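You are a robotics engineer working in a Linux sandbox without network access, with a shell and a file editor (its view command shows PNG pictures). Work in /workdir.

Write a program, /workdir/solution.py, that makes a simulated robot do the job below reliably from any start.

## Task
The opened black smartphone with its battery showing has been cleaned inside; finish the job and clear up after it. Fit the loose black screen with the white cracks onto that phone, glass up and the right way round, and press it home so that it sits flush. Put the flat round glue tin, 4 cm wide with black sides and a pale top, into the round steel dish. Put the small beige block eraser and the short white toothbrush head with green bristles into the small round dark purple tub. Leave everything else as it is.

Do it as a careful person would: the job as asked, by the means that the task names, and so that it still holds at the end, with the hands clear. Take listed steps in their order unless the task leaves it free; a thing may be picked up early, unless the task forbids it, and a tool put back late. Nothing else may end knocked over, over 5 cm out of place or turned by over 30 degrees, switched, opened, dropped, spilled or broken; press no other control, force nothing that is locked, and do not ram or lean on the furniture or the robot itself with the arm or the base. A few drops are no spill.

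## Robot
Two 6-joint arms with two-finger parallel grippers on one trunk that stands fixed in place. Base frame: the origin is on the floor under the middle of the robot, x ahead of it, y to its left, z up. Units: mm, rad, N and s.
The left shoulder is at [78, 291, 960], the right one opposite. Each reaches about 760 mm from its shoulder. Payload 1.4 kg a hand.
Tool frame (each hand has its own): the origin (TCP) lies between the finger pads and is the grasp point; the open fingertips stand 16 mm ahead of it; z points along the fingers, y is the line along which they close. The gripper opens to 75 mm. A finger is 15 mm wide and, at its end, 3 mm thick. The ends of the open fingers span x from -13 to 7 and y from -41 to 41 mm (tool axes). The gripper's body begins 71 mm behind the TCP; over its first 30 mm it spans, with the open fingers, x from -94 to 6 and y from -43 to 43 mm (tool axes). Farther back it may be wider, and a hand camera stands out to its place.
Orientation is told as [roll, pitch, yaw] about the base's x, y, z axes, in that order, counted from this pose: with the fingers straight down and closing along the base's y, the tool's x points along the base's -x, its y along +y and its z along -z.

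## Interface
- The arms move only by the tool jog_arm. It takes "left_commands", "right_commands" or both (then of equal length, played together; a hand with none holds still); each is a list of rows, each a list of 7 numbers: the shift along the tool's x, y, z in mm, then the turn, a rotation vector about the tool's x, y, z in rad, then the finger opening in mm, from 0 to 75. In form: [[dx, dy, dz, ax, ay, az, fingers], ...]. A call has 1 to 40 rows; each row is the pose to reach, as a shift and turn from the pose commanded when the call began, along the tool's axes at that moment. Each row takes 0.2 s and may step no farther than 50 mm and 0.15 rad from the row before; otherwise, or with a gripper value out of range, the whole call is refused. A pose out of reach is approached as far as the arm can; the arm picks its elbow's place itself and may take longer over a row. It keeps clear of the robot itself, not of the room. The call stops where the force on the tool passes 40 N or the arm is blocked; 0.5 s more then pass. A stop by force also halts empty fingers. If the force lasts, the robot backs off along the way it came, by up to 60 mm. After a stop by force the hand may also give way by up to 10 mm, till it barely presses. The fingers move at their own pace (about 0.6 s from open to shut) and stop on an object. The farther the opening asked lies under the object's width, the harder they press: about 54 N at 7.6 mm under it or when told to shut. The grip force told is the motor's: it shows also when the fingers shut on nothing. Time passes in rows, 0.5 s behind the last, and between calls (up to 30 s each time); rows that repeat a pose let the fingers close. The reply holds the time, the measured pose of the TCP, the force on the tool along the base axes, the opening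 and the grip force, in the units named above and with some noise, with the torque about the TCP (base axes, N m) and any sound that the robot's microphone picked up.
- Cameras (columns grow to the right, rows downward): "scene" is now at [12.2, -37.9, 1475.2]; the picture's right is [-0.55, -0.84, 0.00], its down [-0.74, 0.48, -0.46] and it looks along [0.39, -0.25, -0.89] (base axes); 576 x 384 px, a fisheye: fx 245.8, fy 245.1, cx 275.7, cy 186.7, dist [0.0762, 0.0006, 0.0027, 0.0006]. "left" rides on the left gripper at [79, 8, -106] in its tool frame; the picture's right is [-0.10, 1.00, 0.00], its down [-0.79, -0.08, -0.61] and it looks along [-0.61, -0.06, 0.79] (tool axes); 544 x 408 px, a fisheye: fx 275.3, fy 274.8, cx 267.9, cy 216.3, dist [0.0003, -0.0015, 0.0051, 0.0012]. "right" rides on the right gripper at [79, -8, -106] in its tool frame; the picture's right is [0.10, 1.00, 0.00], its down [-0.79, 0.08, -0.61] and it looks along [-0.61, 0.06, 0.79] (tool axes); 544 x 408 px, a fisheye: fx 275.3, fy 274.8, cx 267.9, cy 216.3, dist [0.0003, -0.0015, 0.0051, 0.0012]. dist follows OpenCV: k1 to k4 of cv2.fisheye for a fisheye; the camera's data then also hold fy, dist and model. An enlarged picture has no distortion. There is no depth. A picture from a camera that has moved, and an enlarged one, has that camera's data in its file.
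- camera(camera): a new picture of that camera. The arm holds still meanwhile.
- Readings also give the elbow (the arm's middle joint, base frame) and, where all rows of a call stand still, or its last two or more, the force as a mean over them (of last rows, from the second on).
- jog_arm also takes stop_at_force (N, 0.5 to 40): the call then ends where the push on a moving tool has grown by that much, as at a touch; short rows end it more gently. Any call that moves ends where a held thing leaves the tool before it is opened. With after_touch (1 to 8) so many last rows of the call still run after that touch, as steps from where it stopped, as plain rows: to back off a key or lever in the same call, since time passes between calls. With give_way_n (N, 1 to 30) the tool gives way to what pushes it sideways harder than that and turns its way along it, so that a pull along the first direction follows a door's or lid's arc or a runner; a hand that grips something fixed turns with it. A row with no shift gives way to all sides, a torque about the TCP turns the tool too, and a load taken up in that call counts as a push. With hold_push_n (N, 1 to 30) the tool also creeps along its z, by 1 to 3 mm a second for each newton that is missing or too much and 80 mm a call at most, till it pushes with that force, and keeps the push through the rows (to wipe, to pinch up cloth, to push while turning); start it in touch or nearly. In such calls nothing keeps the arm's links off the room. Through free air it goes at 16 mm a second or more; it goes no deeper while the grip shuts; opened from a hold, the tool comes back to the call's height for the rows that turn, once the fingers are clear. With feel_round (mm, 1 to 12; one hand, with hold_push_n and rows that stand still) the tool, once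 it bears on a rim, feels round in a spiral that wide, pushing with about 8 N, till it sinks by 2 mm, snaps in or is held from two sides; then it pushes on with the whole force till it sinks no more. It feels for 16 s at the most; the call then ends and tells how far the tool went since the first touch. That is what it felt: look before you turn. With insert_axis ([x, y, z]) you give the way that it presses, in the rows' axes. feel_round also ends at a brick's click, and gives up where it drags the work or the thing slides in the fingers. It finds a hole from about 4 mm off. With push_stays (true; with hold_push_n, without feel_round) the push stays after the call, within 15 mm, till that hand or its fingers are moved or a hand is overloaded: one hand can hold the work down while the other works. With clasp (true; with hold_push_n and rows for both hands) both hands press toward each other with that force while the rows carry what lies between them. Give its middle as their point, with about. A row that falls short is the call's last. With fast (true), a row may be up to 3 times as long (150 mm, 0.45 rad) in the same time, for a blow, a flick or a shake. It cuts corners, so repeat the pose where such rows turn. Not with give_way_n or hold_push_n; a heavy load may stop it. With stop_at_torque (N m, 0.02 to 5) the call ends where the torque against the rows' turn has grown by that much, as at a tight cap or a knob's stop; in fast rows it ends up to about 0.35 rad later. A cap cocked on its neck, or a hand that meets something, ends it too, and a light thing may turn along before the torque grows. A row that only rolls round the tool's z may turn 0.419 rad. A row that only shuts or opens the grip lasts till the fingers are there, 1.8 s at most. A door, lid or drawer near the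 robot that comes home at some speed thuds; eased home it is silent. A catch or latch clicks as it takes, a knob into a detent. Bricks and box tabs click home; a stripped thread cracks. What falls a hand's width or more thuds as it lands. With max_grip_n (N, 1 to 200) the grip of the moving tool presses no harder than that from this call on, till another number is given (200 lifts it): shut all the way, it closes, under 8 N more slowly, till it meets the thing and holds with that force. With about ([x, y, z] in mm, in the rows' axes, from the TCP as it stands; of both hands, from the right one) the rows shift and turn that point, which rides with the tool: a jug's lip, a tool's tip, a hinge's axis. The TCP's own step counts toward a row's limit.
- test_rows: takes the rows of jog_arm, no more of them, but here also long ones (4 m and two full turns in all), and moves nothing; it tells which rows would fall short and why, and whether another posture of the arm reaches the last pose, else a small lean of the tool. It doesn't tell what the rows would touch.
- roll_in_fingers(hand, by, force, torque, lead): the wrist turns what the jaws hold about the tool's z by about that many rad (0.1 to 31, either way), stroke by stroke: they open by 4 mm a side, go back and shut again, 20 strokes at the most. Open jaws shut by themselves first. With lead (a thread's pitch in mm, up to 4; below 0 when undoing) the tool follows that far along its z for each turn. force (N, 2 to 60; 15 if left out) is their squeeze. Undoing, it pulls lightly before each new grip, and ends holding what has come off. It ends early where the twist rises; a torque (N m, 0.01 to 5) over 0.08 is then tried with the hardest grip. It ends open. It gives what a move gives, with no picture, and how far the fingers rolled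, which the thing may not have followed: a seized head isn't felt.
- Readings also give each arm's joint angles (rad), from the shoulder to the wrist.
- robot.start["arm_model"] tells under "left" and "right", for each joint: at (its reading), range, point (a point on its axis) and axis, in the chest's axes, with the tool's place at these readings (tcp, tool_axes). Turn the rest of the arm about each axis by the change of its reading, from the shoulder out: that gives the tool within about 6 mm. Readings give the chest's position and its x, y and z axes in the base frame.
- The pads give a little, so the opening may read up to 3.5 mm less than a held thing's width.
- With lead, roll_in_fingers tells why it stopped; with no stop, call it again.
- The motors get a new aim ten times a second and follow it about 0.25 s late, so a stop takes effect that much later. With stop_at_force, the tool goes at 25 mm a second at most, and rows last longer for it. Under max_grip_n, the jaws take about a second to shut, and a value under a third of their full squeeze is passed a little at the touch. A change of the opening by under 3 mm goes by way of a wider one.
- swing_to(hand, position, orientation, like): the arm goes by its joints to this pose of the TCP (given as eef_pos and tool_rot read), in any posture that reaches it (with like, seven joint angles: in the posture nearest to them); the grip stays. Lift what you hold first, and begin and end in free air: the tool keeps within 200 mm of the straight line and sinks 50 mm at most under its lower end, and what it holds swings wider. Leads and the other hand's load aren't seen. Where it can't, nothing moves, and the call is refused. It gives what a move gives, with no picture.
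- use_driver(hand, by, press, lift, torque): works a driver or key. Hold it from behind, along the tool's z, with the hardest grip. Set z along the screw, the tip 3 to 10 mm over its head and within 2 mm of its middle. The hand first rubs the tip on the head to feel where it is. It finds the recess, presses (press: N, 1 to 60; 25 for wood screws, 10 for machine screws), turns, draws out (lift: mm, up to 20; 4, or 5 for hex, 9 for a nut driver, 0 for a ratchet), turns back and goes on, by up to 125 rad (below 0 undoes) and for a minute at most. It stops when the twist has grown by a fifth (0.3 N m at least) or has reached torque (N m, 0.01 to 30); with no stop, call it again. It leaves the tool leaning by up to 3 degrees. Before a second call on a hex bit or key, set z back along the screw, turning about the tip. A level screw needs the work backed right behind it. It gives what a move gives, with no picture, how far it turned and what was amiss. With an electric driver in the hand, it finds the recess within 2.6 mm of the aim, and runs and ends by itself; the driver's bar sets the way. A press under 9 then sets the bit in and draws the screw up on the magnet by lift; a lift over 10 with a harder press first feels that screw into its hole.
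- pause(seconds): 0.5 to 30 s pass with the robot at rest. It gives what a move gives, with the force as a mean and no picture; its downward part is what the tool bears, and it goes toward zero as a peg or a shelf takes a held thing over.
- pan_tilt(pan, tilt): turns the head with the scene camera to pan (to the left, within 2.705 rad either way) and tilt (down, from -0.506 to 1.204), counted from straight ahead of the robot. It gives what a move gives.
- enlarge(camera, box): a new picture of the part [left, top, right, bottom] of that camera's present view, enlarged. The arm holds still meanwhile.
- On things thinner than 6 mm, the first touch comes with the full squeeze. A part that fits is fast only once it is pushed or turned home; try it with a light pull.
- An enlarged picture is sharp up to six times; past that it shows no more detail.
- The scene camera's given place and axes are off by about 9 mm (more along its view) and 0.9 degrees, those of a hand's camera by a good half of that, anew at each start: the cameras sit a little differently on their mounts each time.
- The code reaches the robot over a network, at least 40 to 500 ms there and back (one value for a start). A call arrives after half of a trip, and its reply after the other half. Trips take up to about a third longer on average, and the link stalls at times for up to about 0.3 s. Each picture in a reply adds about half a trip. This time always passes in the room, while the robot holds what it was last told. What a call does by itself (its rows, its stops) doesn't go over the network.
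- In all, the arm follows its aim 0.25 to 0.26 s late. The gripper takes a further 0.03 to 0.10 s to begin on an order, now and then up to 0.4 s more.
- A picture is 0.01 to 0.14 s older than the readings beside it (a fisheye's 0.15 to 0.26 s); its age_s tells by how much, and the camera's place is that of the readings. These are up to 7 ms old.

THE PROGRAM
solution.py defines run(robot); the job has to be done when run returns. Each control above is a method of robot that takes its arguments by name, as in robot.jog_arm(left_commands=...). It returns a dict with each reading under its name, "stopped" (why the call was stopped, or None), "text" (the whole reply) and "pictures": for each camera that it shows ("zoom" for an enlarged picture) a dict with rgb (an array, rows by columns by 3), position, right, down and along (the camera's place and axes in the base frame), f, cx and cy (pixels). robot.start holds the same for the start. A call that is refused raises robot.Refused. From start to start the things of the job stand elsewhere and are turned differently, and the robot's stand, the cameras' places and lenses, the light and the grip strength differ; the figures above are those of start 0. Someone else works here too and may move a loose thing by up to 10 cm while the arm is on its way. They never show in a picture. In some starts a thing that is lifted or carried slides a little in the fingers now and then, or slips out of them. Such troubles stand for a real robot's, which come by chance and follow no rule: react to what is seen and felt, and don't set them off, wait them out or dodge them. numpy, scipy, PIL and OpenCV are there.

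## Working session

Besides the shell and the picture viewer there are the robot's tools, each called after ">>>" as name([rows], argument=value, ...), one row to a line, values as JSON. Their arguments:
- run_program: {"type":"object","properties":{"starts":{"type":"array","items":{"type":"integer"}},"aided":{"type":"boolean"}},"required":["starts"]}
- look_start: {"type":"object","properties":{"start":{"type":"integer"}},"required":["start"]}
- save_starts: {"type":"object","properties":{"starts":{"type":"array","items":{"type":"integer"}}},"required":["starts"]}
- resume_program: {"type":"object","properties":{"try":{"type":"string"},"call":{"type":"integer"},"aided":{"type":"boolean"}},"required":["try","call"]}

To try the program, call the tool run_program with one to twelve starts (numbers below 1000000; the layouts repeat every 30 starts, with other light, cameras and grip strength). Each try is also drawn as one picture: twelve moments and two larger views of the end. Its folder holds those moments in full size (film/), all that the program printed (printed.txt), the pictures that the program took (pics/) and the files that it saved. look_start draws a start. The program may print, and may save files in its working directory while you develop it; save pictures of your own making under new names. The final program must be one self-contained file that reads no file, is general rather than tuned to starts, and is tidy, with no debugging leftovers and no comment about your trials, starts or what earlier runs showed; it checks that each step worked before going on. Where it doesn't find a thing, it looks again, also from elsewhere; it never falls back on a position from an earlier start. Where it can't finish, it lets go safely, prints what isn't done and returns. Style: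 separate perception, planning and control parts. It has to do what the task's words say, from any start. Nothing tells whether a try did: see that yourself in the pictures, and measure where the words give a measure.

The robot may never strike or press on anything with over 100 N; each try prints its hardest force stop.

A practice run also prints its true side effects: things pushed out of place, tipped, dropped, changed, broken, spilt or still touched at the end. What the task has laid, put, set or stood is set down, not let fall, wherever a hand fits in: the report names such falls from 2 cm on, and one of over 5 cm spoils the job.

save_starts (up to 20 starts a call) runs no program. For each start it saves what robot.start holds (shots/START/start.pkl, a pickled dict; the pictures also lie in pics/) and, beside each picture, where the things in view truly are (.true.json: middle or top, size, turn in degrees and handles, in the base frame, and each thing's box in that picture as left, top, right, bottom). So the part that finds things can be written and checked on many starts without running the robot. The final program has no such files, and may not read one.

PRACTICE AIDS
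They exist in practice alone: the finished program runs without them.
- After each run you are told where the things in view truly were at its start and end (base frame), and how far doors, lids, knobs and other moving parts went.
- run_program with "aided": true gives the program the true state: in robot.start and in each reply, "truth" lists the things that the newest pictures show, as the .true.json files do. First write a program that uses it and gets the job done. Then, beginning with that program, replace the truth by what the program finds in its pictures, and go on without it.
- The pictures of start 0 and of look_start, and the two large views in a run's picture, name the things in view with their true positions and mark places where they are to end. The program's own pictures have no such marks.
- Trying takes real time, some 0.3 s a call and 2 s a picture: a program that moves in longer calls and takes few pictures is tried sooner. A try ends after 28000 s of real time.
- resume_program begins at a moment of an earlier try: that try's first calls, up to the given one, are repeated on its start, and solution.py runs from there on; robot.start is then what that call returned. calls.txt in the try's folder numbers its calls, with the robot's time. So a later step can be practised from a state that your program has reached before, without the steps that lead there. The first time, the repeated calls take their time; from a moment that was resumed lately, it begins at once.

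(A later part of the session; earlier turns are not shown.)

View /workdir/v/m.png

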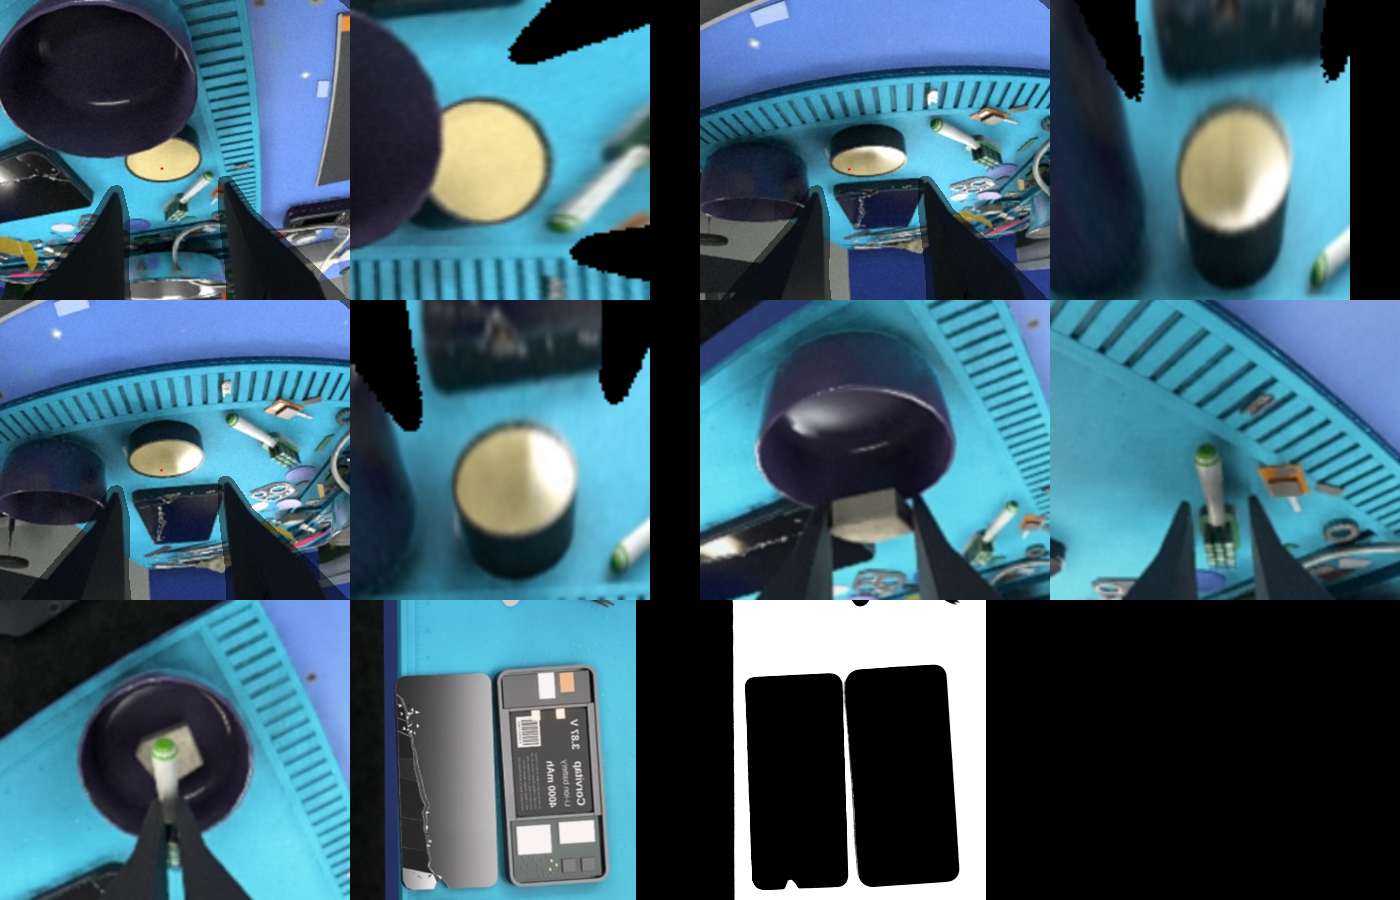

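```bash
cd /workdir && ls && cat mk.sh && wc -l parts/*
```

```text
__pycache__
a.py
dev.py
mk.sh
mont.py
parts
pics
runs
shots
solution.py
start0
t1.py
t10.py
t11.py
t2.py
t3.py
t4.py
t5.py
t6.py
t7.py
t8.py
t9.py
tab.py
v
#!/bin/bash
cd /workdir; cat parts/p[0-9]*.py parts/x_debug.py "$@" > solution.py; python3 -m py_compile solution.py
  101 parts/base0.py
   21 parts/e1.py
   32 parts/e2.py
   27 parts/e3.py
   36 parts/e4.py
   72 parts/e5.py
   88 parts/e6.py
   34 parts/e7.py
   79 parts/p0_geom.py
   89 parts/p1_view.py
  113 parts/p2_outline.py
  140 parts/p3_locate.py
  277 parts/p4_find.py
   60 parts/p5_arm.py
  215 parts/p6_plan.py
  209 parts/p7_hand.py
  299 parts/p8_job.py
   44 parts/x_debug.py
 1936 total
```

```bash
cd /workdir && cat parts/p0_geom.py parts/p1_view.py parts/p2_outline.py parts/p3_locate.py
```

```text
import itertools
from dataclasses import dataclass

import cv2
import numpy as np
from scipy.ndimage import gaussian_filter1d, map_coordinates
from scipy.optimize import least_squares
from scipy.spatial.transform import Rotation


# ======================================================================
# Geometry
# ======================================================================

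DOWN = np.diag([-1.0, 1.0, -1.0])


def pose(rotation=None, position=(0, 0, 0)):
    result = np.eye(4)
    if rotation is not None:
        result[:3, :3] = rotation
    result[:3, 3] = position
    return result


def inverse(frame):
    return pose(frame[:3, :3].T, -frame[:3, :3].T @ frame[:3, 3])


def turn(vector):
    return cv2.Rodrigues(np.asarray(vector, float))[0]


def turn_vector(rotation):
    return Rotation.from_matrix(rotation).as_rotvec()


def step(six):
    """The pose made of a shift (first three numbers) and a rotation vector."""
    return pose(turn(six[3:]), six[:3])


def apply(frame, points):
    return np.asarray(points, float) @ frame[:3, :3].T + frame[:3, 3]


def level(x, y, z, yaw=0.0):
    return pose(turn([0, 0, yaw]), (x, y, z))


def raised(frame, height):
    return pose(frame[:3, :3], frame[:3, 3] + [0, 0, height])


def distance(a, b):
    """How far apart two poses are, in mm; a turn counts as the sweep of a long lever."""
    return max(np.linalg.norm(b[:3, 3] - a[:3, 3]), 250 * np.linalg.norm(turn_vector(b[:3, :3] @ a[:3, :3].T)))


def between(a, b, part):
    spin = turn_vector(b[:3, :3] @ a[:3, :3].T)
    return pose(turn(spin * part) @ a[:3, :3], a[:3, 3] + (b[:3, 3] - a[:3, 3]) * part)


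def yaw_of(frame):
    return float(np.arctan2(frame[1, 0], frame[0, 0]))


def wrap(angle, period=2 * np.pi):
    return (angle + period / 2) % period - period / 2


def heading(angle):
    return np.array([np.cos(angle), np.sin(angle), 0.0])


def pointing(yaw, tilt=0.0, lean=0.0):
    """Tool axes: fingers down, tilted forward about the closing line, leant sideways, then yawed."""
    return turn([0, 0, yaw]) @ turn([lean, 0, 0]) @ turn([0, -tilt, 0]) @ DOWN


# ======================================================================
# Perception: cameras
# ======================================================================

class View:
    """A picture with its lens and the camera's pose."""

    def __init__(self, picture):
        self.rgb = np.asarray(picture["rgb"], np.uint8)
        self.focal = np.array([picture["f"], picture.get("fy", picture["f"])], float)
        self.dist = picture.get("dist") if picture.get("model") == "fisheye" else None
        self.centre = np.array([picture["cx"], picture["cy"]], float) - (0 if self.dist is None else 0.5)
        axes = np.array([picture["right"], picture["down"], picture["along"]], float).T
        self.pose = pose(Rotation.from_matrix(axes).as_matrix(), picture["position"])
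        self.usable = np.ones(self.rgb.shape[:2], np.uint8)

    def _bend(self, angle):
        return 1 + sum(k * angle ** (2 * i + 2) for i, k in enumerate(self.dist))

    def pixels(self, local):
        """Pixels of points given in the camera's own axes."""
        if self.dist is None:
            flat = local[..., :2] / np.maximum(local[..., 2:], 1e-3)
        else:
            radius = np.maximum(np.hypot(local[..., 0], local[..., 1]), 1e-9)
            angle = np.arctan2(radius, local[..., 2])
            flat = local[..., :2] * (angle * self._bend(angle) / radius)[..., None]
        return flat * self.focal + self.centre

    def project(self, points):
        return self.pixels(apply(inverse(self.pose), points))

    def rays(self, pixels):
        """Unit directions of pixels in the camera's own axes."""
        flat = (np.asarray(pixels, float) - self.centre) / self.focal
        radius = np.maximum(np.linalg.norm(flat, axis=-1, keepdims=True), 1e-9)
        if self.dist is None:
            angle = np.arctan(radius)
        else:
            angle = radius
            for _ in range(12):
                angle = radius / self._bend(angle)
        return np.concatenate([flat / radius * np.sin(angle), np.cos(angle)], axis=-1)

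    def on_plane(self, pixels, z):
        rays = self.rays(pixels) @ self.pose[:3, :3].T
        return self.pose[:3, 3] + rays * ((z - self.pose[2, 3]) / rays[..., 2])[..., None]

    def sees(self, pixels):
        height, width = self.usable.shape
        u, v = np.round(np.clip(pixels, -1, 1e4)).astype(int).T
        inside = (u > 0) & (u < width - 1) & (v > 0) & (v < height - 1)
        return inside & (self.usable[np.clip(v, 0, height - 1), np.clip(u, 0, width - 1)] > 0)

    def colours(self, pixels):
        where = [pixels[..., 1], pixels[..., 0]]
        return np.stack([map_coordinates(self.rgb[..., c], where, order=1, mode="nearest", output=float)
                         for c in range(3)], axis=-1)


class Plan:
    """The bench as seen from straight above: views laid out on the level plane at height z."""

    def __init__(self, views, centre, half, z, grain):
        self.z, self.grain = z, grain
        half = np.broadcast_to(half, 2)
        self.origin = np.asarray(centre[:2], float) - half
        columns, rows = np.round(2 * half / grain).astype(int)
        self.points = self.places(np.stack(np.meshgrid(np.arange(columns), np.arange(rows)), axis=-1))
        total, weights = np.zeros((rows, columns, 3), np.float32), np.zeros((rows, columns), np.float32)
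        for view in views:
            pixels = view.project(self.points).astype(np.float32)
            inside = cv2.distanceTransform(np.pad(view.usable, 1), cv2.DIST_L2, 3)[1:-1, 1:-1]
            weight = cv2.remap(np.clip(inside - 2, 0, 25), pixels, None, cv2.INTER_LINEAR)
            span = np.median(np.linalg.norm(np.diff(pixels, axis=1), axis=2)[weight[:, 1:] > 0]) if weight[:, 1:].any() else 0
            rgb = cv2.GaussianBlur(view.rgb, (0, 0), 0.4 * span) if span > 1.3 else view.rgb
            total += cv2.remap(rgb, pixels, None, cv2.INTER_LINEAR) * weight[..., None]
            weights += weight
        self.seen = weights > 0
        self.rgb = total / np.maximum(weights, 1e-6)[..., None]

    def places(self, cells):
        flat = self.origin + np.asarray(cells, float) * self.grain
        return np.concatenate([flat, np.full(flat.shape[:-1] + (1,), self.z)], axis=-1)

    def cells(self, points):
        return (np.asarray(points, float)[..., :2] - self.origin) / self.grain


# ======================================================================
# Perception: fitting known outlines to edges
# ======================================================================

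class Outline:
    """Points along a thing's visible edges, with the way along and the way out at each."""

    def __init__(self, points, along, outward):
        self.points, self.along, self.outward = (np.asarray(a, float) for a in (points, along, outward))

    @classmethod
    def polyline(cls, corners, outward, spacing=1.5):
        points, along = [], []
        for a, b in zip(np.asarray(corners, float), np.asarray(corners, float)[1:]):
            count = max(1, int(np.linalg.norm(b - a) / spacing))
            points += [a + (b - a) * (i + 0.5) / count for i in range(count)]
            along += [(b - a) / np.linalg.norm(b - a)] * count
        return cls(points, along, [outward] * len(points))

    @classmethod
    def ellipse(cls, length, width, count=96):
        angle = np.linspace(0, 2 * np.pi, count, endpoint=False)
        c, s, zero = np.cos(angle), np.sin(angle), np.zeros(count)
        return cls(np.c_[c * length / 2, s * width / 2, zero], np.c_[-s, c, zero], np.c_[c, s, zero])

    @classmethod
    def rectangle(cls, length, width, corner):
        """The four straight sides of a rectangle with rounded corners."""
        a, b = length / 2, width / 2
        sides = []
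        for sign in (1, -1):
            sides.append(cls.polyline([(corner - a, sign * b, 0), (a - corner, sign * b, 0)], (0, sign, 0), 2.0))
            sides.append(cls.polyline([(sign * a, corner - b, 0), (sign * a, b - corner, 0)], (sign, 0, 0), 1.0))
        return cls.joined(sides)

    @classmethod
    def joined(cls, parts):
        return cls(*(np.vstack([getattr(p, name) for p in parts]) for name in ("points", "along", "outward")))

    def where(self, keep):
        return Outline(self.points[keep], self.along[keep], self.outward[keep])


def find_edges(view, outline, frame, reach, outside):
    """Seeks the edge near each point of an outline whose pose in the camera's axes is frame.

    outside maps colours to a number that rises when leaving the thing; with None, any edge counts.
    Returns the edge's pixel, its normal, its strength, and whether the point is in view.
    """
    spot = view.pixels(apply(frame, outline.points))
    along = view.pixels(apply(frame, outline.points + 0.2 * outline.along)) - spot
    along /= np.linalg.norm(along, axis=1, keepdims=True) + 1e-9
    normal = along[:, ::-1] * [1, -1]
    outward = view.pixels(apply(frame, outline.points + 0.2 * outline.outward)) - spot
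    normal *= np.where(np.sum(normal * outward, axis=1) < 0, -1, 1)[:, None]
    offsets = np.arange(-reach - 3, reach + 3.01, 0.5)
    lines = spot[:, None] + offsets[:, None] * normal[:, None]
    colours = np.mean([view.colours(lines + side * along[:, None]) for side in (-1.2, 0, 1.2)], axis=0)
    if outside is None:
        slope = np.linalg.norm(gaussian_filter1d(colours, 2.0, axis=1, order=1), axis=2)
    else:
        slope = gaussian_filter1d(outside(colours), 2.0, axis=1, order=1)
    nearness = np.where(np.abs(offsets) <= reach, 1 - 0.5 * (offsets / reach) ** 2, 0)
    best = np.clip(np.argmax(slope * nearness, axis=1), 1, len(offsets) - 2)
    rows = np.arange(len(best))
    before, peak, after = slope[rows, best - 1], slope[rows, best], slope[rows, best + 1]
    shift = np.clip(0.5 * (before - after) / np.minimum(before - 2 * peak + after, -1e-6), -1, 1)
    edge = spot + (offsets[best] + 0.5 * shift)[:, None] * normal
    return edge, normal, peak, view.sees(spot) & view.sees(edge)


def fit_outline(sightings, frame, spread, reaches, outside, least=1.5):
    """Moves a thing's pose till its outline lies on the edges in (view, outline) pairs.

    spread says how far the pose may be off, as a shift and turn in the thing's own axes;
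    reaches are the search widths in mm. Returns the pose and the share of the outline found.
    """
    change = np.zeros(6)
    cameras = [inverse(view.pose) @ frame for view, _ in sightings]
    share = 0.0
    for reach in reaches:
        found, shown = [], 0
        for camera, (view, outline) in zip(cameras, sightings):
            scale = view.focal[0] / np.linalg.norm(apply(camera, outline.points), axis=1).mean()
            edge, normal, strength, seen = find_edges(
                view, outline, camera @ step(change), max(reach * scale, 2.0), outside)
            good = seen & (strength > least)
            shown += seen.sum()
            found.append((view, camera, outline.points[good], edge[good], normal[good], scale))
        if sum(len(item[2]) for item in found) < 12:
            return frame, 0.0

        def misses(six):
            return np.concatenate([np.sum((view.pixels(apply(camera @ step(six), points)) - edge) * normal, axis=1)
                                   for view, camera, points, edge, normal, _ in found])

        noise = np.concatenate([np.full(len(item[2]), max(0.4, 0.1 * reach * item[5])) for item in found])
        for _ in range(4):
            weight = 1 / (3 * noise * np.sqrt(1 + (misses(change) / (2 * noise)) ** 2) ** 2)
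            change = least_squares(lambda six: np.r_[misses(six) * weight, six / spread], change,
                                   x_scale=spread, max_nfev=3).x
        share = float(np.sum(np.abs(misses(change)) < 1.2) / max(shown, 1))
    return frame @ step(change), share


def brightness(colours):
    return colours.mean(axis=-1)


def cyanness(colours):
    return (colours[..., 1] + colours[..., 2]) / 2 - colours[..., 0]


# ======================================================================
# Perception: where a hand truly is
# ======================================================================

MAT = 763.0
CLUTTER = MAT + 2.0

# Silhouette of a finger in the tool's axes: (x, z) along the back edge of its
# pad, and (thickness, z) along the outer edge of its front.
FINGER_BACK = [(-4.8, 16), (-12.7, 8), (-22.5, -5), (-32.0, -20), (-42.0, -35)]
FINGER_SIDE = [(2.9, 14), (7.6, -12.9), (12.5, -25), (20.8, -45)]
FINGER_FRONT, FINGER_END, FINGER_BEVEL = 7.0, 16.0, 0.45


def finger_outline(opening):
    parts = []
    for side in (1, -1):
        pad = side * (opening / 2 + FINGER_BEVEL)
        back = [(FINGER_FRONT - 2, pad, FINGER_END)] + [(x, pad, z) for x, z in FINGER_BACK]
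        outer = [(FINGER_FRONT, side * (opening / 2 + y), z) for y, z in FINGER_SIDE]
        end = [(FINGER_FRONT - 1.05, side * (opening / 2 + y), FINGER_END) for y in (0.3, 2.2)]
        parts += [Outline.polyline(back, (0, -side, 0)), Outline.polyline(outer, (0, side, 0)),
                  Outline.polyline(end, (0, 0, 1), 0.3)]
    return Outline.joined(parts)


def blank(view, points, margin=4):
    """Marks the hull of points, given in the camera's axes, as not showing the bench."""
    edges = np.vstack([np.linspace(a, b, 6) for a in points for b in points])
    if view.dist is None:
        edges = edges[edges[:, 2] > 8]
    hull = cv2.convexHull(np.clip(view.pixels(edges), -5000, 5000).astype(np.int32))
    cv2.fillConvexPoly(view.usable, hull, 0)
    cv2.polylines(view.usable, [hull], True, 0, max(1, int(margin * view.focal[0] / 140)))


def blank_gripper(view, mount, opening):
    """Blanks the fingers and the gripper's body in a hand camera's view; mount is the camera in the tool."""
    solids = [[(x, y, z) for x in (-94, 6) for y in (-75, 75) for z in (-68, -90)]]
    for side in (1, -1):
        for thickness, low, back, high in ((3, 16, -24, -13), (8, -13, -80, -70)):
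            wide = 8 if high > -20 else 32
            solids.append([(x, side * (opening / 2 + y), low) for x in (7, -13 if low > 0 else -28) for y in (0, thickness)]
                          + [(x, side * (opening / 2 + y), high) for x in (7, back - 4) for y in (0, wide)])
    for solid in solids:
        blank(view, apply(inverse(mount), solid))
    if view.dist is not None:
        height, width = view.usable.shape
        u, v = np.meshgrid(np.arange(width), np.arange(height))
        view.usable[np.hypot(u - view.centre[0], v - view.centre[1]) > view.focal[0]] = 0


def flattened(plan):
    """A plan's colours with slow changes of light taken out."""
    seen = plan.seen.astype(np.float32)
    root = np.sqrt(plan.rgb + 4) * seen[..., None]
    mean = cv2.GaussianBlur(root, (0, 0), 6 / plan.grain) / (cv2.GaussianBlur(seen, (0, 0), 6 / plan.grain) + 1e-4)[..., None]
    return cv2.GaussianBlur((root - mean) * seen[..., None], (0, 0), 0.7)


class BenchMap:
    """The head camera's plan of the bench, against which hand cameras find their true pose."""

    GRAIN = 0.7

    def __init__(self, views, centre, half):
        self.eye = views[0].pose[:3, 3]
        self.plan = Plan(views, centre, half, CLUTTER, self.GRAIN)
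        self.detail = flattened(self.plan)

    def _matches(self, view, reach, patch, count):
        """Pairs of a pixel in the view and the place on the map that looks the same."""
        ahead = view.pose[:3, 3] + 0.4 * (view.pose[2, 3] - MAT) * view.pose[:3, 2]
        local = Plan([view], ahead, min(260, 130 + 0.6 * (view.pose[2, 3] - MAT)), CLUTTER, self.GRAIN)
        detail = flattened(local)
        half, reach = int(patch / self.GRAIN), int(reach / self.GRAIN) + 1
        clear = cv2.erode(local.seen.astype(np.uint8), np.ones((2 * half + 3,) * 2, np.uint8), borderValue=0)
        corners = cv2.goodFeaturesToTrack(detail.sum(axis=2), count, 0.002, 0.8 * half, mask=clear, blockSize=half)
        pixels, places = [], []
        for u, v in np.zeros((0, 2), int) if corners is None else corners.reshape(-1, 2).astype(int):
            place = local.places((u, v))
            a, b = np.round(self.plan.cells(place)).astype(int)
            left, top = max(a - half - reach, 0), max(b - half - reach, 0)
            window = self.detail[top:max(b + half + reach + 1, 0), left:max(a + half + reach + 1, 0)]
            if min(window.shape[:2]) < 2 * half + 4:
                continue
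            score = cv2.matchTemplate(window, detail[v - half:v + half + 1, u - half:u + half + 1], cv2.TM_CCOEFF_NORMED)
            j, i = np.unravel_index(np.argmax(score), score.shape)
            if score[j, i] < 0.55 or not (0 < i < score.shape[1] - 1 and 0 < j < score.shape[0] - 1):
                continue
            near = score[j - 1:j + 2, i - 1:i + 2]
            slope = np.array([near[1, 2] - near[1, 0], near[2, 1] - near[0, 1]]) / 2
            twist = (near[2, 2] - near[2, 0] - near[0, 2] + near[0, 0]) / 4
            bend = np.array([[near[1, 2] - 2 * near[1, 1] + near[1, 0], twist],
                             [twist, near[2, 1] - 2 * near[1, 1] + near[0, 1]]])
            if np.linalg.eigvalsh(bend)[1] > -0.004:
                continue
            cell = np.array([left + i + half, top + j + half]) - np.clip(np.linalg.solve(bend, slope), -1, 1)
            pixels.append(view.project(place))
            places.append(self.plan.places(cell))
        return np.array(pixels).reshape(-1, 2), np.array(places).reshape(-1, 3)

    def _misses(self, camera, rays, places):
        """How far matches miss across their line of parallax, and the height that explains the rest."""
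        rays = rays @ camera[:3, :3].T
        slopes = rays[:, :2] / rays[:, 2:]
        miss = camera[:2, 3] + slopes * (CLUTTER - camera[2, 3]) - places[:, :2]
        parallax = (places[:, :2] - self.eye[:2]) / (CLUTTER - self.eye[2]) - slopes
        size = np.linalg.norm(parallax, axis=1) + 1e-6
        across = (miss[:, 0] * parallax[:, 1] - miss[:, 1] * parallax[:, 0]) / size
        return across, np.sum(miss * parallax, axis=1) / size, size

    def locate(self, view):
        """Corrects a hand view's pose; tells how many matches agree with it."""
        start, agreeing = view.pose.copy(), 0
        spread = np.array([20, 20, 20, 0.08, 0.08, 0.08])
        for reach, patch, noise in ((42, 16, 2.0), (9, 10, 0.7), (6, 7, 0.3)):
            pixels, places = self._matches(view, reach, patch, 120 if reach > 10 else 300)
            if reach > 10 and len(pixels) >= 8:
                seen = view.on_plane(pixels, CLUTTER)[:, :2].copy()
                _, keep = cv2.estimateAffine2D(seen, places[:, :2].copy(), ransacReprojThreshold=5.0)
                pixels, places = pixels[keep.ravel() > 0], places[keep.ravel() > 0]
            if len(pixels) < 8:
                view.pose = start
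                return 0
            rays = view.rays(pixels)

            def scaled(six):
                across, along, size = self._misses(start @ step(six), rays, places)
                return np.r_[across / noise, along / np.hypot(noise, 2.5 * size), six / spread]

            guess = inverse(start) @ view.pose
            fit = least_squares(scaled, np.r_[guess[:3, 3], turn_vector(guess[:3, :3])], x_scale=spread, loss="soft_l1")
            fit = least_squares(scaled, fit.x, x_scale=spread, loss="cauchy")
            view.pose = start @ step(fit.x)
            agreeing = int(np.sum(np.abs(fit.fun[:-6]).reshape(2, -1).max(axis=0) < 2))
        self.last = (pixels, places, self._misses(view.pose, rays, places))  #dbg
        return agreeing
```

```bash
cd /workdir && cat parts/p4_find.py
```

```text
# ======================================================================
# Perception: finding the things of the job
# ======================================================================

PHONE_SIZE, PHONE_TOP = (157.8, 72.35), MAT + 7
SCREEN_SIZE, SCREEN_TOP = (155.8, 70.2), MAT + 3.3
TIN_WIDTH, TIN_LID, TIN_HEIGHT = 42.0, 38.0, 11.0
TUB_RADIUS, TUB_FLOOR, TUB_RIM = 33.0, MAT + 5, MAT + 34
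DISH_RADIUS, DISH_FLOOR, DISH_RIM = 74.5, MAT + 9, MAT + 49
ERASER_WIDTH, ERASER_HEIGHT = 24.0, 9.0
BRUSH_LENGTH, BRUSH_NECK = 63.0, 7.0

PHONE_OUTLINE = Outline.rectangle(*PHONE_SIZE, 11)
SCREEN_OUTLINE = Outline.rectangle(*SCREEN_SIZE, 11)
SLIDING = np.array([8, 8, 1e-3, 1e-5, 1e-5, 1e-5])


def ramp(values, low, high):
    return np.clip((values - low) / (high - low), 0, 1).astype(np.float32)


def colour_cast(views):
    """The colour of grey things and the brightness of the mat in some views."""
    pixels = np.vstack([view.rgb[::3, ::3][view.usable[::3, ::3] > 0] for view in views]).astype(float)
    high, low = pixels.max(axis=1), pixels.min(axis=1)
    grey = pixels[(high - low < 0.22 * high) & (high > 45) & (high < 240)]
    tint = np.median(grey / grey.mean(axis=1, keepdims=True), axis=0) if len(grey) > 200 else np.ones(3)
    mat = pixels[pixels[:, 0] < 0.55 * pixels[:, 1], 1]
    return tint * (np.percentile(mat, 65) if len(mat) > 200 else 150.0)


class Tones(Plan):
    """A plan that tells, from 0 to 1, how much each spot looks like each material."""

    def __init__(self, views, centre, half, z, grain):
        super().__init__(views, centre, half, z, grain)
        rgb = self.rgb / colour_cast(views)
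        red, green, blue = np.moveaxis(rgb / (rgb.max(axis=2, keepdims=True) + 0.12), 2, 0)
        self.value = rgb.mean(axis=2).astype(np.float32)
        self.bench = ramp(blue - red, 0.2, 0.38)
        self.dark = ramp(self.value, 0.55, 0.35)
        self.pale = ramp(self.value, 0.65, 0.9) * ramp(blue - red, 0.25, 0.12)
        self.purple = ramp((red + blue) / 2 - green, 0.02, 0.07) * self.dark
        self.green = ramp(green - np.maximum(red, blue), 0.01, 0.09)
        self.orange = ramp(red - blue, 0.25, 0.4) * ramp(red - green, 0.08, 0.18)
        yellow = (red + green) / 2 - blue
        self.beige = (ramp(yellow, 0.02, 0.06) * ramp(yellow, 0.34, 0.24) * ramp(np.abs(red - green), 0.13, 0.07)
                      * ramp(self.value, 0.25, 0.4))
        fine = np.log(self.value + 0.15)
        self.busy = ramp(np.abs(cv2.GaussianBlur(fine, (0, 0), 0.6 / grain) - cv2.GaussianBlur(fine, (0, 0), 1.8 / grain)), 0.02, 0.06)

    def mean(self, tone, shape, frame):
        """The mean of a tone over a shape that lies at a pose."""
        local = apply(inverse(frame), self.points)
        inside = shape(local[..., 0], local[..., 1]) & self.seen
        return float(tone[inside].mean()) if inside.any() else 0.0

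    def search(self, parts, size, yaws=(0.0,), count=1):
        """The poses at which most of each (tone, shape) part shows that tone, best first, with their scores."""
        steps = np.arange(-int(size / self.grain), int(size / self.grain) + 1) * self.grain
        x, y = np.meshgrid(steps, steps)
        seen = self.seen.astype(np.float32)
        tones = [tone * seen + 0.4 * (1 - seen) for tone, _ in parts]
        best, best_yaw = np.zeros(seen.shape, np.float32), np.zeros(seen.shape)
        for yaw in yaws:
            score = 1.0
            for tone, (_, shape) in zip(tones, parts):
                kernel = shape(x * np.cos(yaw) + y * np.sin(yaw), y * np.cos(yaw) - x * np.sin(yaw)).astype(np.float32)
                score = score * cv2.filter2D(tone, -1, kernel / kernel.sum(), borderType=cv2.BORDER_REPLICATE)
            best_yaw[score > best] = yaw
            best = np.maximum(best, score)
        found = []
        for _ in range(count):
            v, u = np.unravel_index(np.argmax(best), best.shape)
            found.append((level(*self.places((u, v)), best_yaw[v, u]), float(best[v, u])))
            cv2.circle(best, (int(u), int(v)), int(0.4 * size / self.grain), 0, -1)
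        return found


def ring(inner, outer):
    return lambda x, y: (np.hypot(x, y) >= inner) & (np.hypot(x, y) <= outer)


def arc(inner, outer, quarter):
    return lambda x, y: ring(inner, outer)(x, y) & (np.abs(wrap(np.arctan2(y, x) - quarter * np.pi / 2)) <= np.pi / 4)


def patch(back, front, right, left):
    return lambda x, y: (x >= back) & (x <= front) & (y >= right) & (y <= left)


def border(size, inner, outer):
    """A band along the edge of a rectangle with round corners; distances count outward."""
    def shape(x, y):
        distance = box_distance(x, y, size[0] - 18, size[1] - 18) - 9
        return (distance >= inner) & (distance <= outer)
    return shape


def box_distance(x, y, length, width):
    x, y = np.abs(x) - length / 2, np.abs(y) - width / 2
    return np.hypot(np.maximum(x, 0), np.maximum(y, 0)) + np.minimum(np.maximum(x, y), 0)


def corners(frame, size):
    return apply(frame, [(a * size[0] / 2, b * size[1] / 2, 0) for a in (-1, 1) for b in (-1, 1)])


def laid_flat(frame, z):
    return level(*frame[:2, 3], z, yaw_of(frame))


def slab_kind(views, frame):
    """Tells the opened phone from the cracked screen, and turns the pose so that x points to its top end."""
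    tones = Tones(views, frame[:3, 3], 90, frame[2, 3], 0.6)
    flipped = frame @ level(0, 0, 0, np.pi)
    left, right = (tones.mean(tones.busy, patch(-62, 62, 6, 30), f) for f in (frame, flipped))
    if min(left, right) > 0.2:
        low, high = (tones.mean(tones.orange, patch(-75, -50, -32, 32), f) for f in (frame, flipped))
        return "phone" if max(low, high) > 0.02 else None, frame if low > high else flipped
    cracked = max(left, right) > max(0.08, 3 * min(left, right))
    return "screen" if cracked else None, frame if left > right else flipped


def far_sides(outline, frame, views):
    """The part of a phone's outline whose side wall is turned away from the cameras."""
    eye = apply(inverse(frame), views[0].pose[:3, 3])
    return outline.where(outline.outward @ eye < 0.25 * eye[2])


def find_slabs(views, centre, half):
    """The opened phone and the cracked screen, by name, as far as they show."""
    tones = Tones(views, centre, half, PHONE_TOP - 2, 1.5)
    parts = [(1 - tones.bench, border(SCREEN_SIZE, -4, 0)), (1 - tones.bench, border(SCREEN_SIZE, -40, -4)),
             (tones.bench, border(SCREEN_SIZE, 1, 5))]
    found = {}
    for frame, score in tones.search(parts, 92, np.radians(np.arange(0, 180, 3)), 5):
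        kind, frame = slab_kind(views, frame)
        if kind is None or kind in found or score < 0.35:
            continue
        outline = far_sides(PHONE_OUTLINE if kind == "phone" else SCREEN_OUTLINE, frame, views)
        frame, share = fit_outline([(view, outline) for view in views], frame,
                                   np.array([5, 5, 10, 0.004, 0.004, 0.05]), (6, 3, 1.5, 1.5), cyanness)
        KEEP('slab', kind, score, share)  #dbg
        if share > 0.55:
            found[kind] = frame
    return found


def find_tin(views, centre, half, z=MAT + TIN_HEIGHT):
    """The middle of the tin's lid: a pale disc in a thin dark ring."""
    tones = Tones(views, centre, half, z, 0.8)
    brightest = cv2.dilate(cv2.GaussianBlur(tones.value, (0, 0), 0.8), np.ones((9, 9)))
    shade = ramp(1 - tones.value / (brightest + 0.01), 0.15, 0.4)
    lid = ramp(tones.value, 0.5, 0.75) * (1 - tones.bench) * (1 - shade)
    parts = [(lid, ring(0, 13)), (lid, ring(14, 18))] + [(shade, arc(19.5, 21, k)) for k in range(4)]
    frame, score = tones.search(parts, 24)[0]
    lid = [(view, Outline.ellipse(TIN_LID, TIN_LID, 64)) for view in views]
    return fit_outline(lid, frame, SLIDING, (1.5,), lambda colours: -brightness(colours))[0], score


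def find_tub(views, centre, half, z=TUB_RIM):
    """The middle of the tub's rim."""
    tones = Tones(views, centre, half, z, 1.0)
    parts = [(tones.purple, ring(29, 32.5)), (1 - tones.purple, ring(33.5, 37)), (1 - tones.bench, ring(0, 29))]
    frame, score = tones.search(parts, 40)[0]
    rim = far_sides(Outline.ellipse(2 * TUB_RADIUS, 2 * TUB_RADIUS), frame, views)
    return fit_outline([(view, rim) for view in views], frame, SLIDING, (7, 3, 1.5), cyanness)[0], score


def find_dish(views, centre, half, z=DISH_RIM):
    """The middle of the dish's rim."""
    tones = Tones(views, centre, half, z, 1.0)
    steel = 1 - tones.bench
    parts = [(steel, ring(DISH_RADIUS - 7, DISH_RADIUS - 1)), (steel, ring(0, DISH_RADIUS - 7)),
             (1 - steel, ring(DISH_RADIUS + 1, DISH_RADIUS + 6)), (tones.busy, ring(DISH_RADIUS - 2, DISH_RADIUS + 1))]
    return tones.search(parts, DISH_RADIUS + 8)[0]


def find_eraser(views, centre, half, z=MAT + ERASER_HEIGHT):
    """The middle of the eraser's top: a beige blob that ends on all sides."""
    tones = Tones(views, centre, half, z, 0.8)
    disc = cv2.getStructuringElement(cv2.MORPH_ELLIPSE, (13, 13))
    solid = cv2.morphologyEx(cv2.GaussianBlur(tones.beige, (0, 0), 0.8), cv2.MORPH_OPEN, disc)
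    parts = [(solid, ring(0, 6)), (solid, ring(6, 10)), (0.5 + 0.5 * tones.bench, ring(15, 22))]
    frame, score = tones.search(parts + [(1 - solid, arc(17, 21, k)) for k in range(4)], 24)[0]
    lit = ramp(tones.value / (tones.mean(tones.value, ring(0, 5), frame) + 0.01), 0.65, 0.8)
    top = cv2.morphologyEx(np.minimum(solid, cv2.GaussianBlur(lit, (0, 0), 1.0)), cv2.MORPH_OPEN, disc)
    for _ in range(3):
        weight = (ramp(top, 0.2, 0.5) + 1e-6) * (np.linalg.norm(tones.points - frame[:3, 3], axis=-1) < 17)
        frame = pose(None, np.tensordot(weight, tones.points, 2) / weight.sum())
    KEEP('etop', np.dstack([tones.rgb, 255 * top]) if np.max(half) < 100 else None)  #dbg
    return frame, score


def find_brush(views, centre, half, z=MAT + BRUSH_NECK / 2):
    """The middle of the brush; the pose's x runs from the neck's end to the bristles."""
    yaws = np.radians(np.arange(0, 360, 10))
    for grain in (1.2, 0.5):
        tones = Tones(views, centre, half, z, grain)
        beside = lambda x, y: patch(-27, -2, 4.5, 8)(x, np.abs(y))
        parts = [(tones.pale, patch(-27, 3, -2.8, 2.8)), (1 - tones.pale, beside),
                 (tones.green, patch(9, 28, -6.5, 6.5)), (1 - tones.pale, patch(-35, -30, -3, 3))]
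        frame, score = tones.search(parts, 38, yaws)[0]
        centre, half, yaws = frame[:3, 3], 45, yaw_of(frame) + np.radians(np.arange(-8, 9, 2))
    return frame, score


FINDERS = {"tin": (find_tin, 0.3), "eraser": (find_eraser, 0.3), "brush": (find_brush, 0.35),
           "tub": (find_tub, 0.25), "dish": (find_dish, 0.17)}


def find(name, views, centre, half, **height):
    """The pose of a thing within half of centre, or None."""
    finder, least = FINDERS[name]
    frame, score = finder(views, centre, half, **height)
    KEEP('find', name, frame, score)  #dbg
    return frame if score > least else None


def triangulate(frame, eye, other, other_eye, noise):
    """Joins two sightings of a thing, both laid on one level; noise is their error along and across it.

    Returns its pose at the height that they agree on, and by how many times that error they still differ.
    """
    slope, other_slope = ((f[:3, 3] - e) / (f[2, 3] - e[2]) for f, e in ((frame, eye), (other, other_eye)))
    parallax, gap = ((frame[:3, :3].T @ v)[:2] / noise for v in (slope - other_slope, other[:3, 3] - frame[:3, 3]))
    rise = np.clip(parallax @ gap / (parallax @ parallax + 1 / 16), -7, 12)
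    return pose(other[:3, :3], other[:3, 3] + rise * other_slope), float(np.linalg.norm(gap - rise * parallax))


class Survey:
    """What a set of overview pictures shows of the bench."""

    CENTRE, HALF = (510, 0), (250, 330)

    def __init__(self, views):
        self.views = views
        self.things = find_slabs(views, self.CENTRE, self.HALF)
        self.correction = np.eye(4)
        if "phone" in self.things:
            self._level_by(self.things["phone"])
        self.eye = views[0].pose[:3, 3]
        for name in FINDERS:
            frame = find(name, views, self.CENTRE, self.HALF)
            if frame is not None:
                self.things[name] = frame
        self.map = BenchMap(views, self.CENTRE, self.HALF)
        self.tones = Tones(views, self.CENTRE, self.HALF, CLUTTER, 1.0)

    def _level_by(self, phone):
        """Corrects the camera's height by the known size of the phone."""
        self.correction = laid_flat(phone, PHONE_TOP) @ inverse(phone)
        for view in self.views:
            view.pose = self.correction @ view.pose
        self.things = {name: self.correction @ frame for name, frame in self.things.items()}

    def holds(self, holder, name):
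        """Whether a thing shows inside the dish or the tub."""
        if holder not in self.things:
            return False
        middle = self.things[holder][:3, 3]
        if name == "tin":
            tin = find("tin", self.views, middle, DISH_RADIUS, z=DISH_FLOOR + TIN_HEIGHT)
            return tin is not None and np.linalg.norm((tin[:3, 3] - middle)[:2]) < DISH_RADIUS - TIN_WIDTH / 2
        return tub_holds(self.views, self.things[holder], name)


def tub_holds(views, tub, name):
    """Whether enough of a thing's colour shows through the tub's opening."""
    tones = Tones(views, tub[:3, 3], TUB_RADIUS + 4, tub[2, 3], 0.6)
    tone, least = (tones.beige, 0.03) if name == "eraser" else (tones.green * ramp(tones.value, 0.15, 0.3), 0.01)
    share = tones.mean(cv2.morphologyEx(tone, cv2.MORPH_OPEN, np.ones((3, 3))), ring(0, TUB_RADIUS - 2), tub)
    SAY('holds', name, round(share, 3))  #dbg
    return share > least
```

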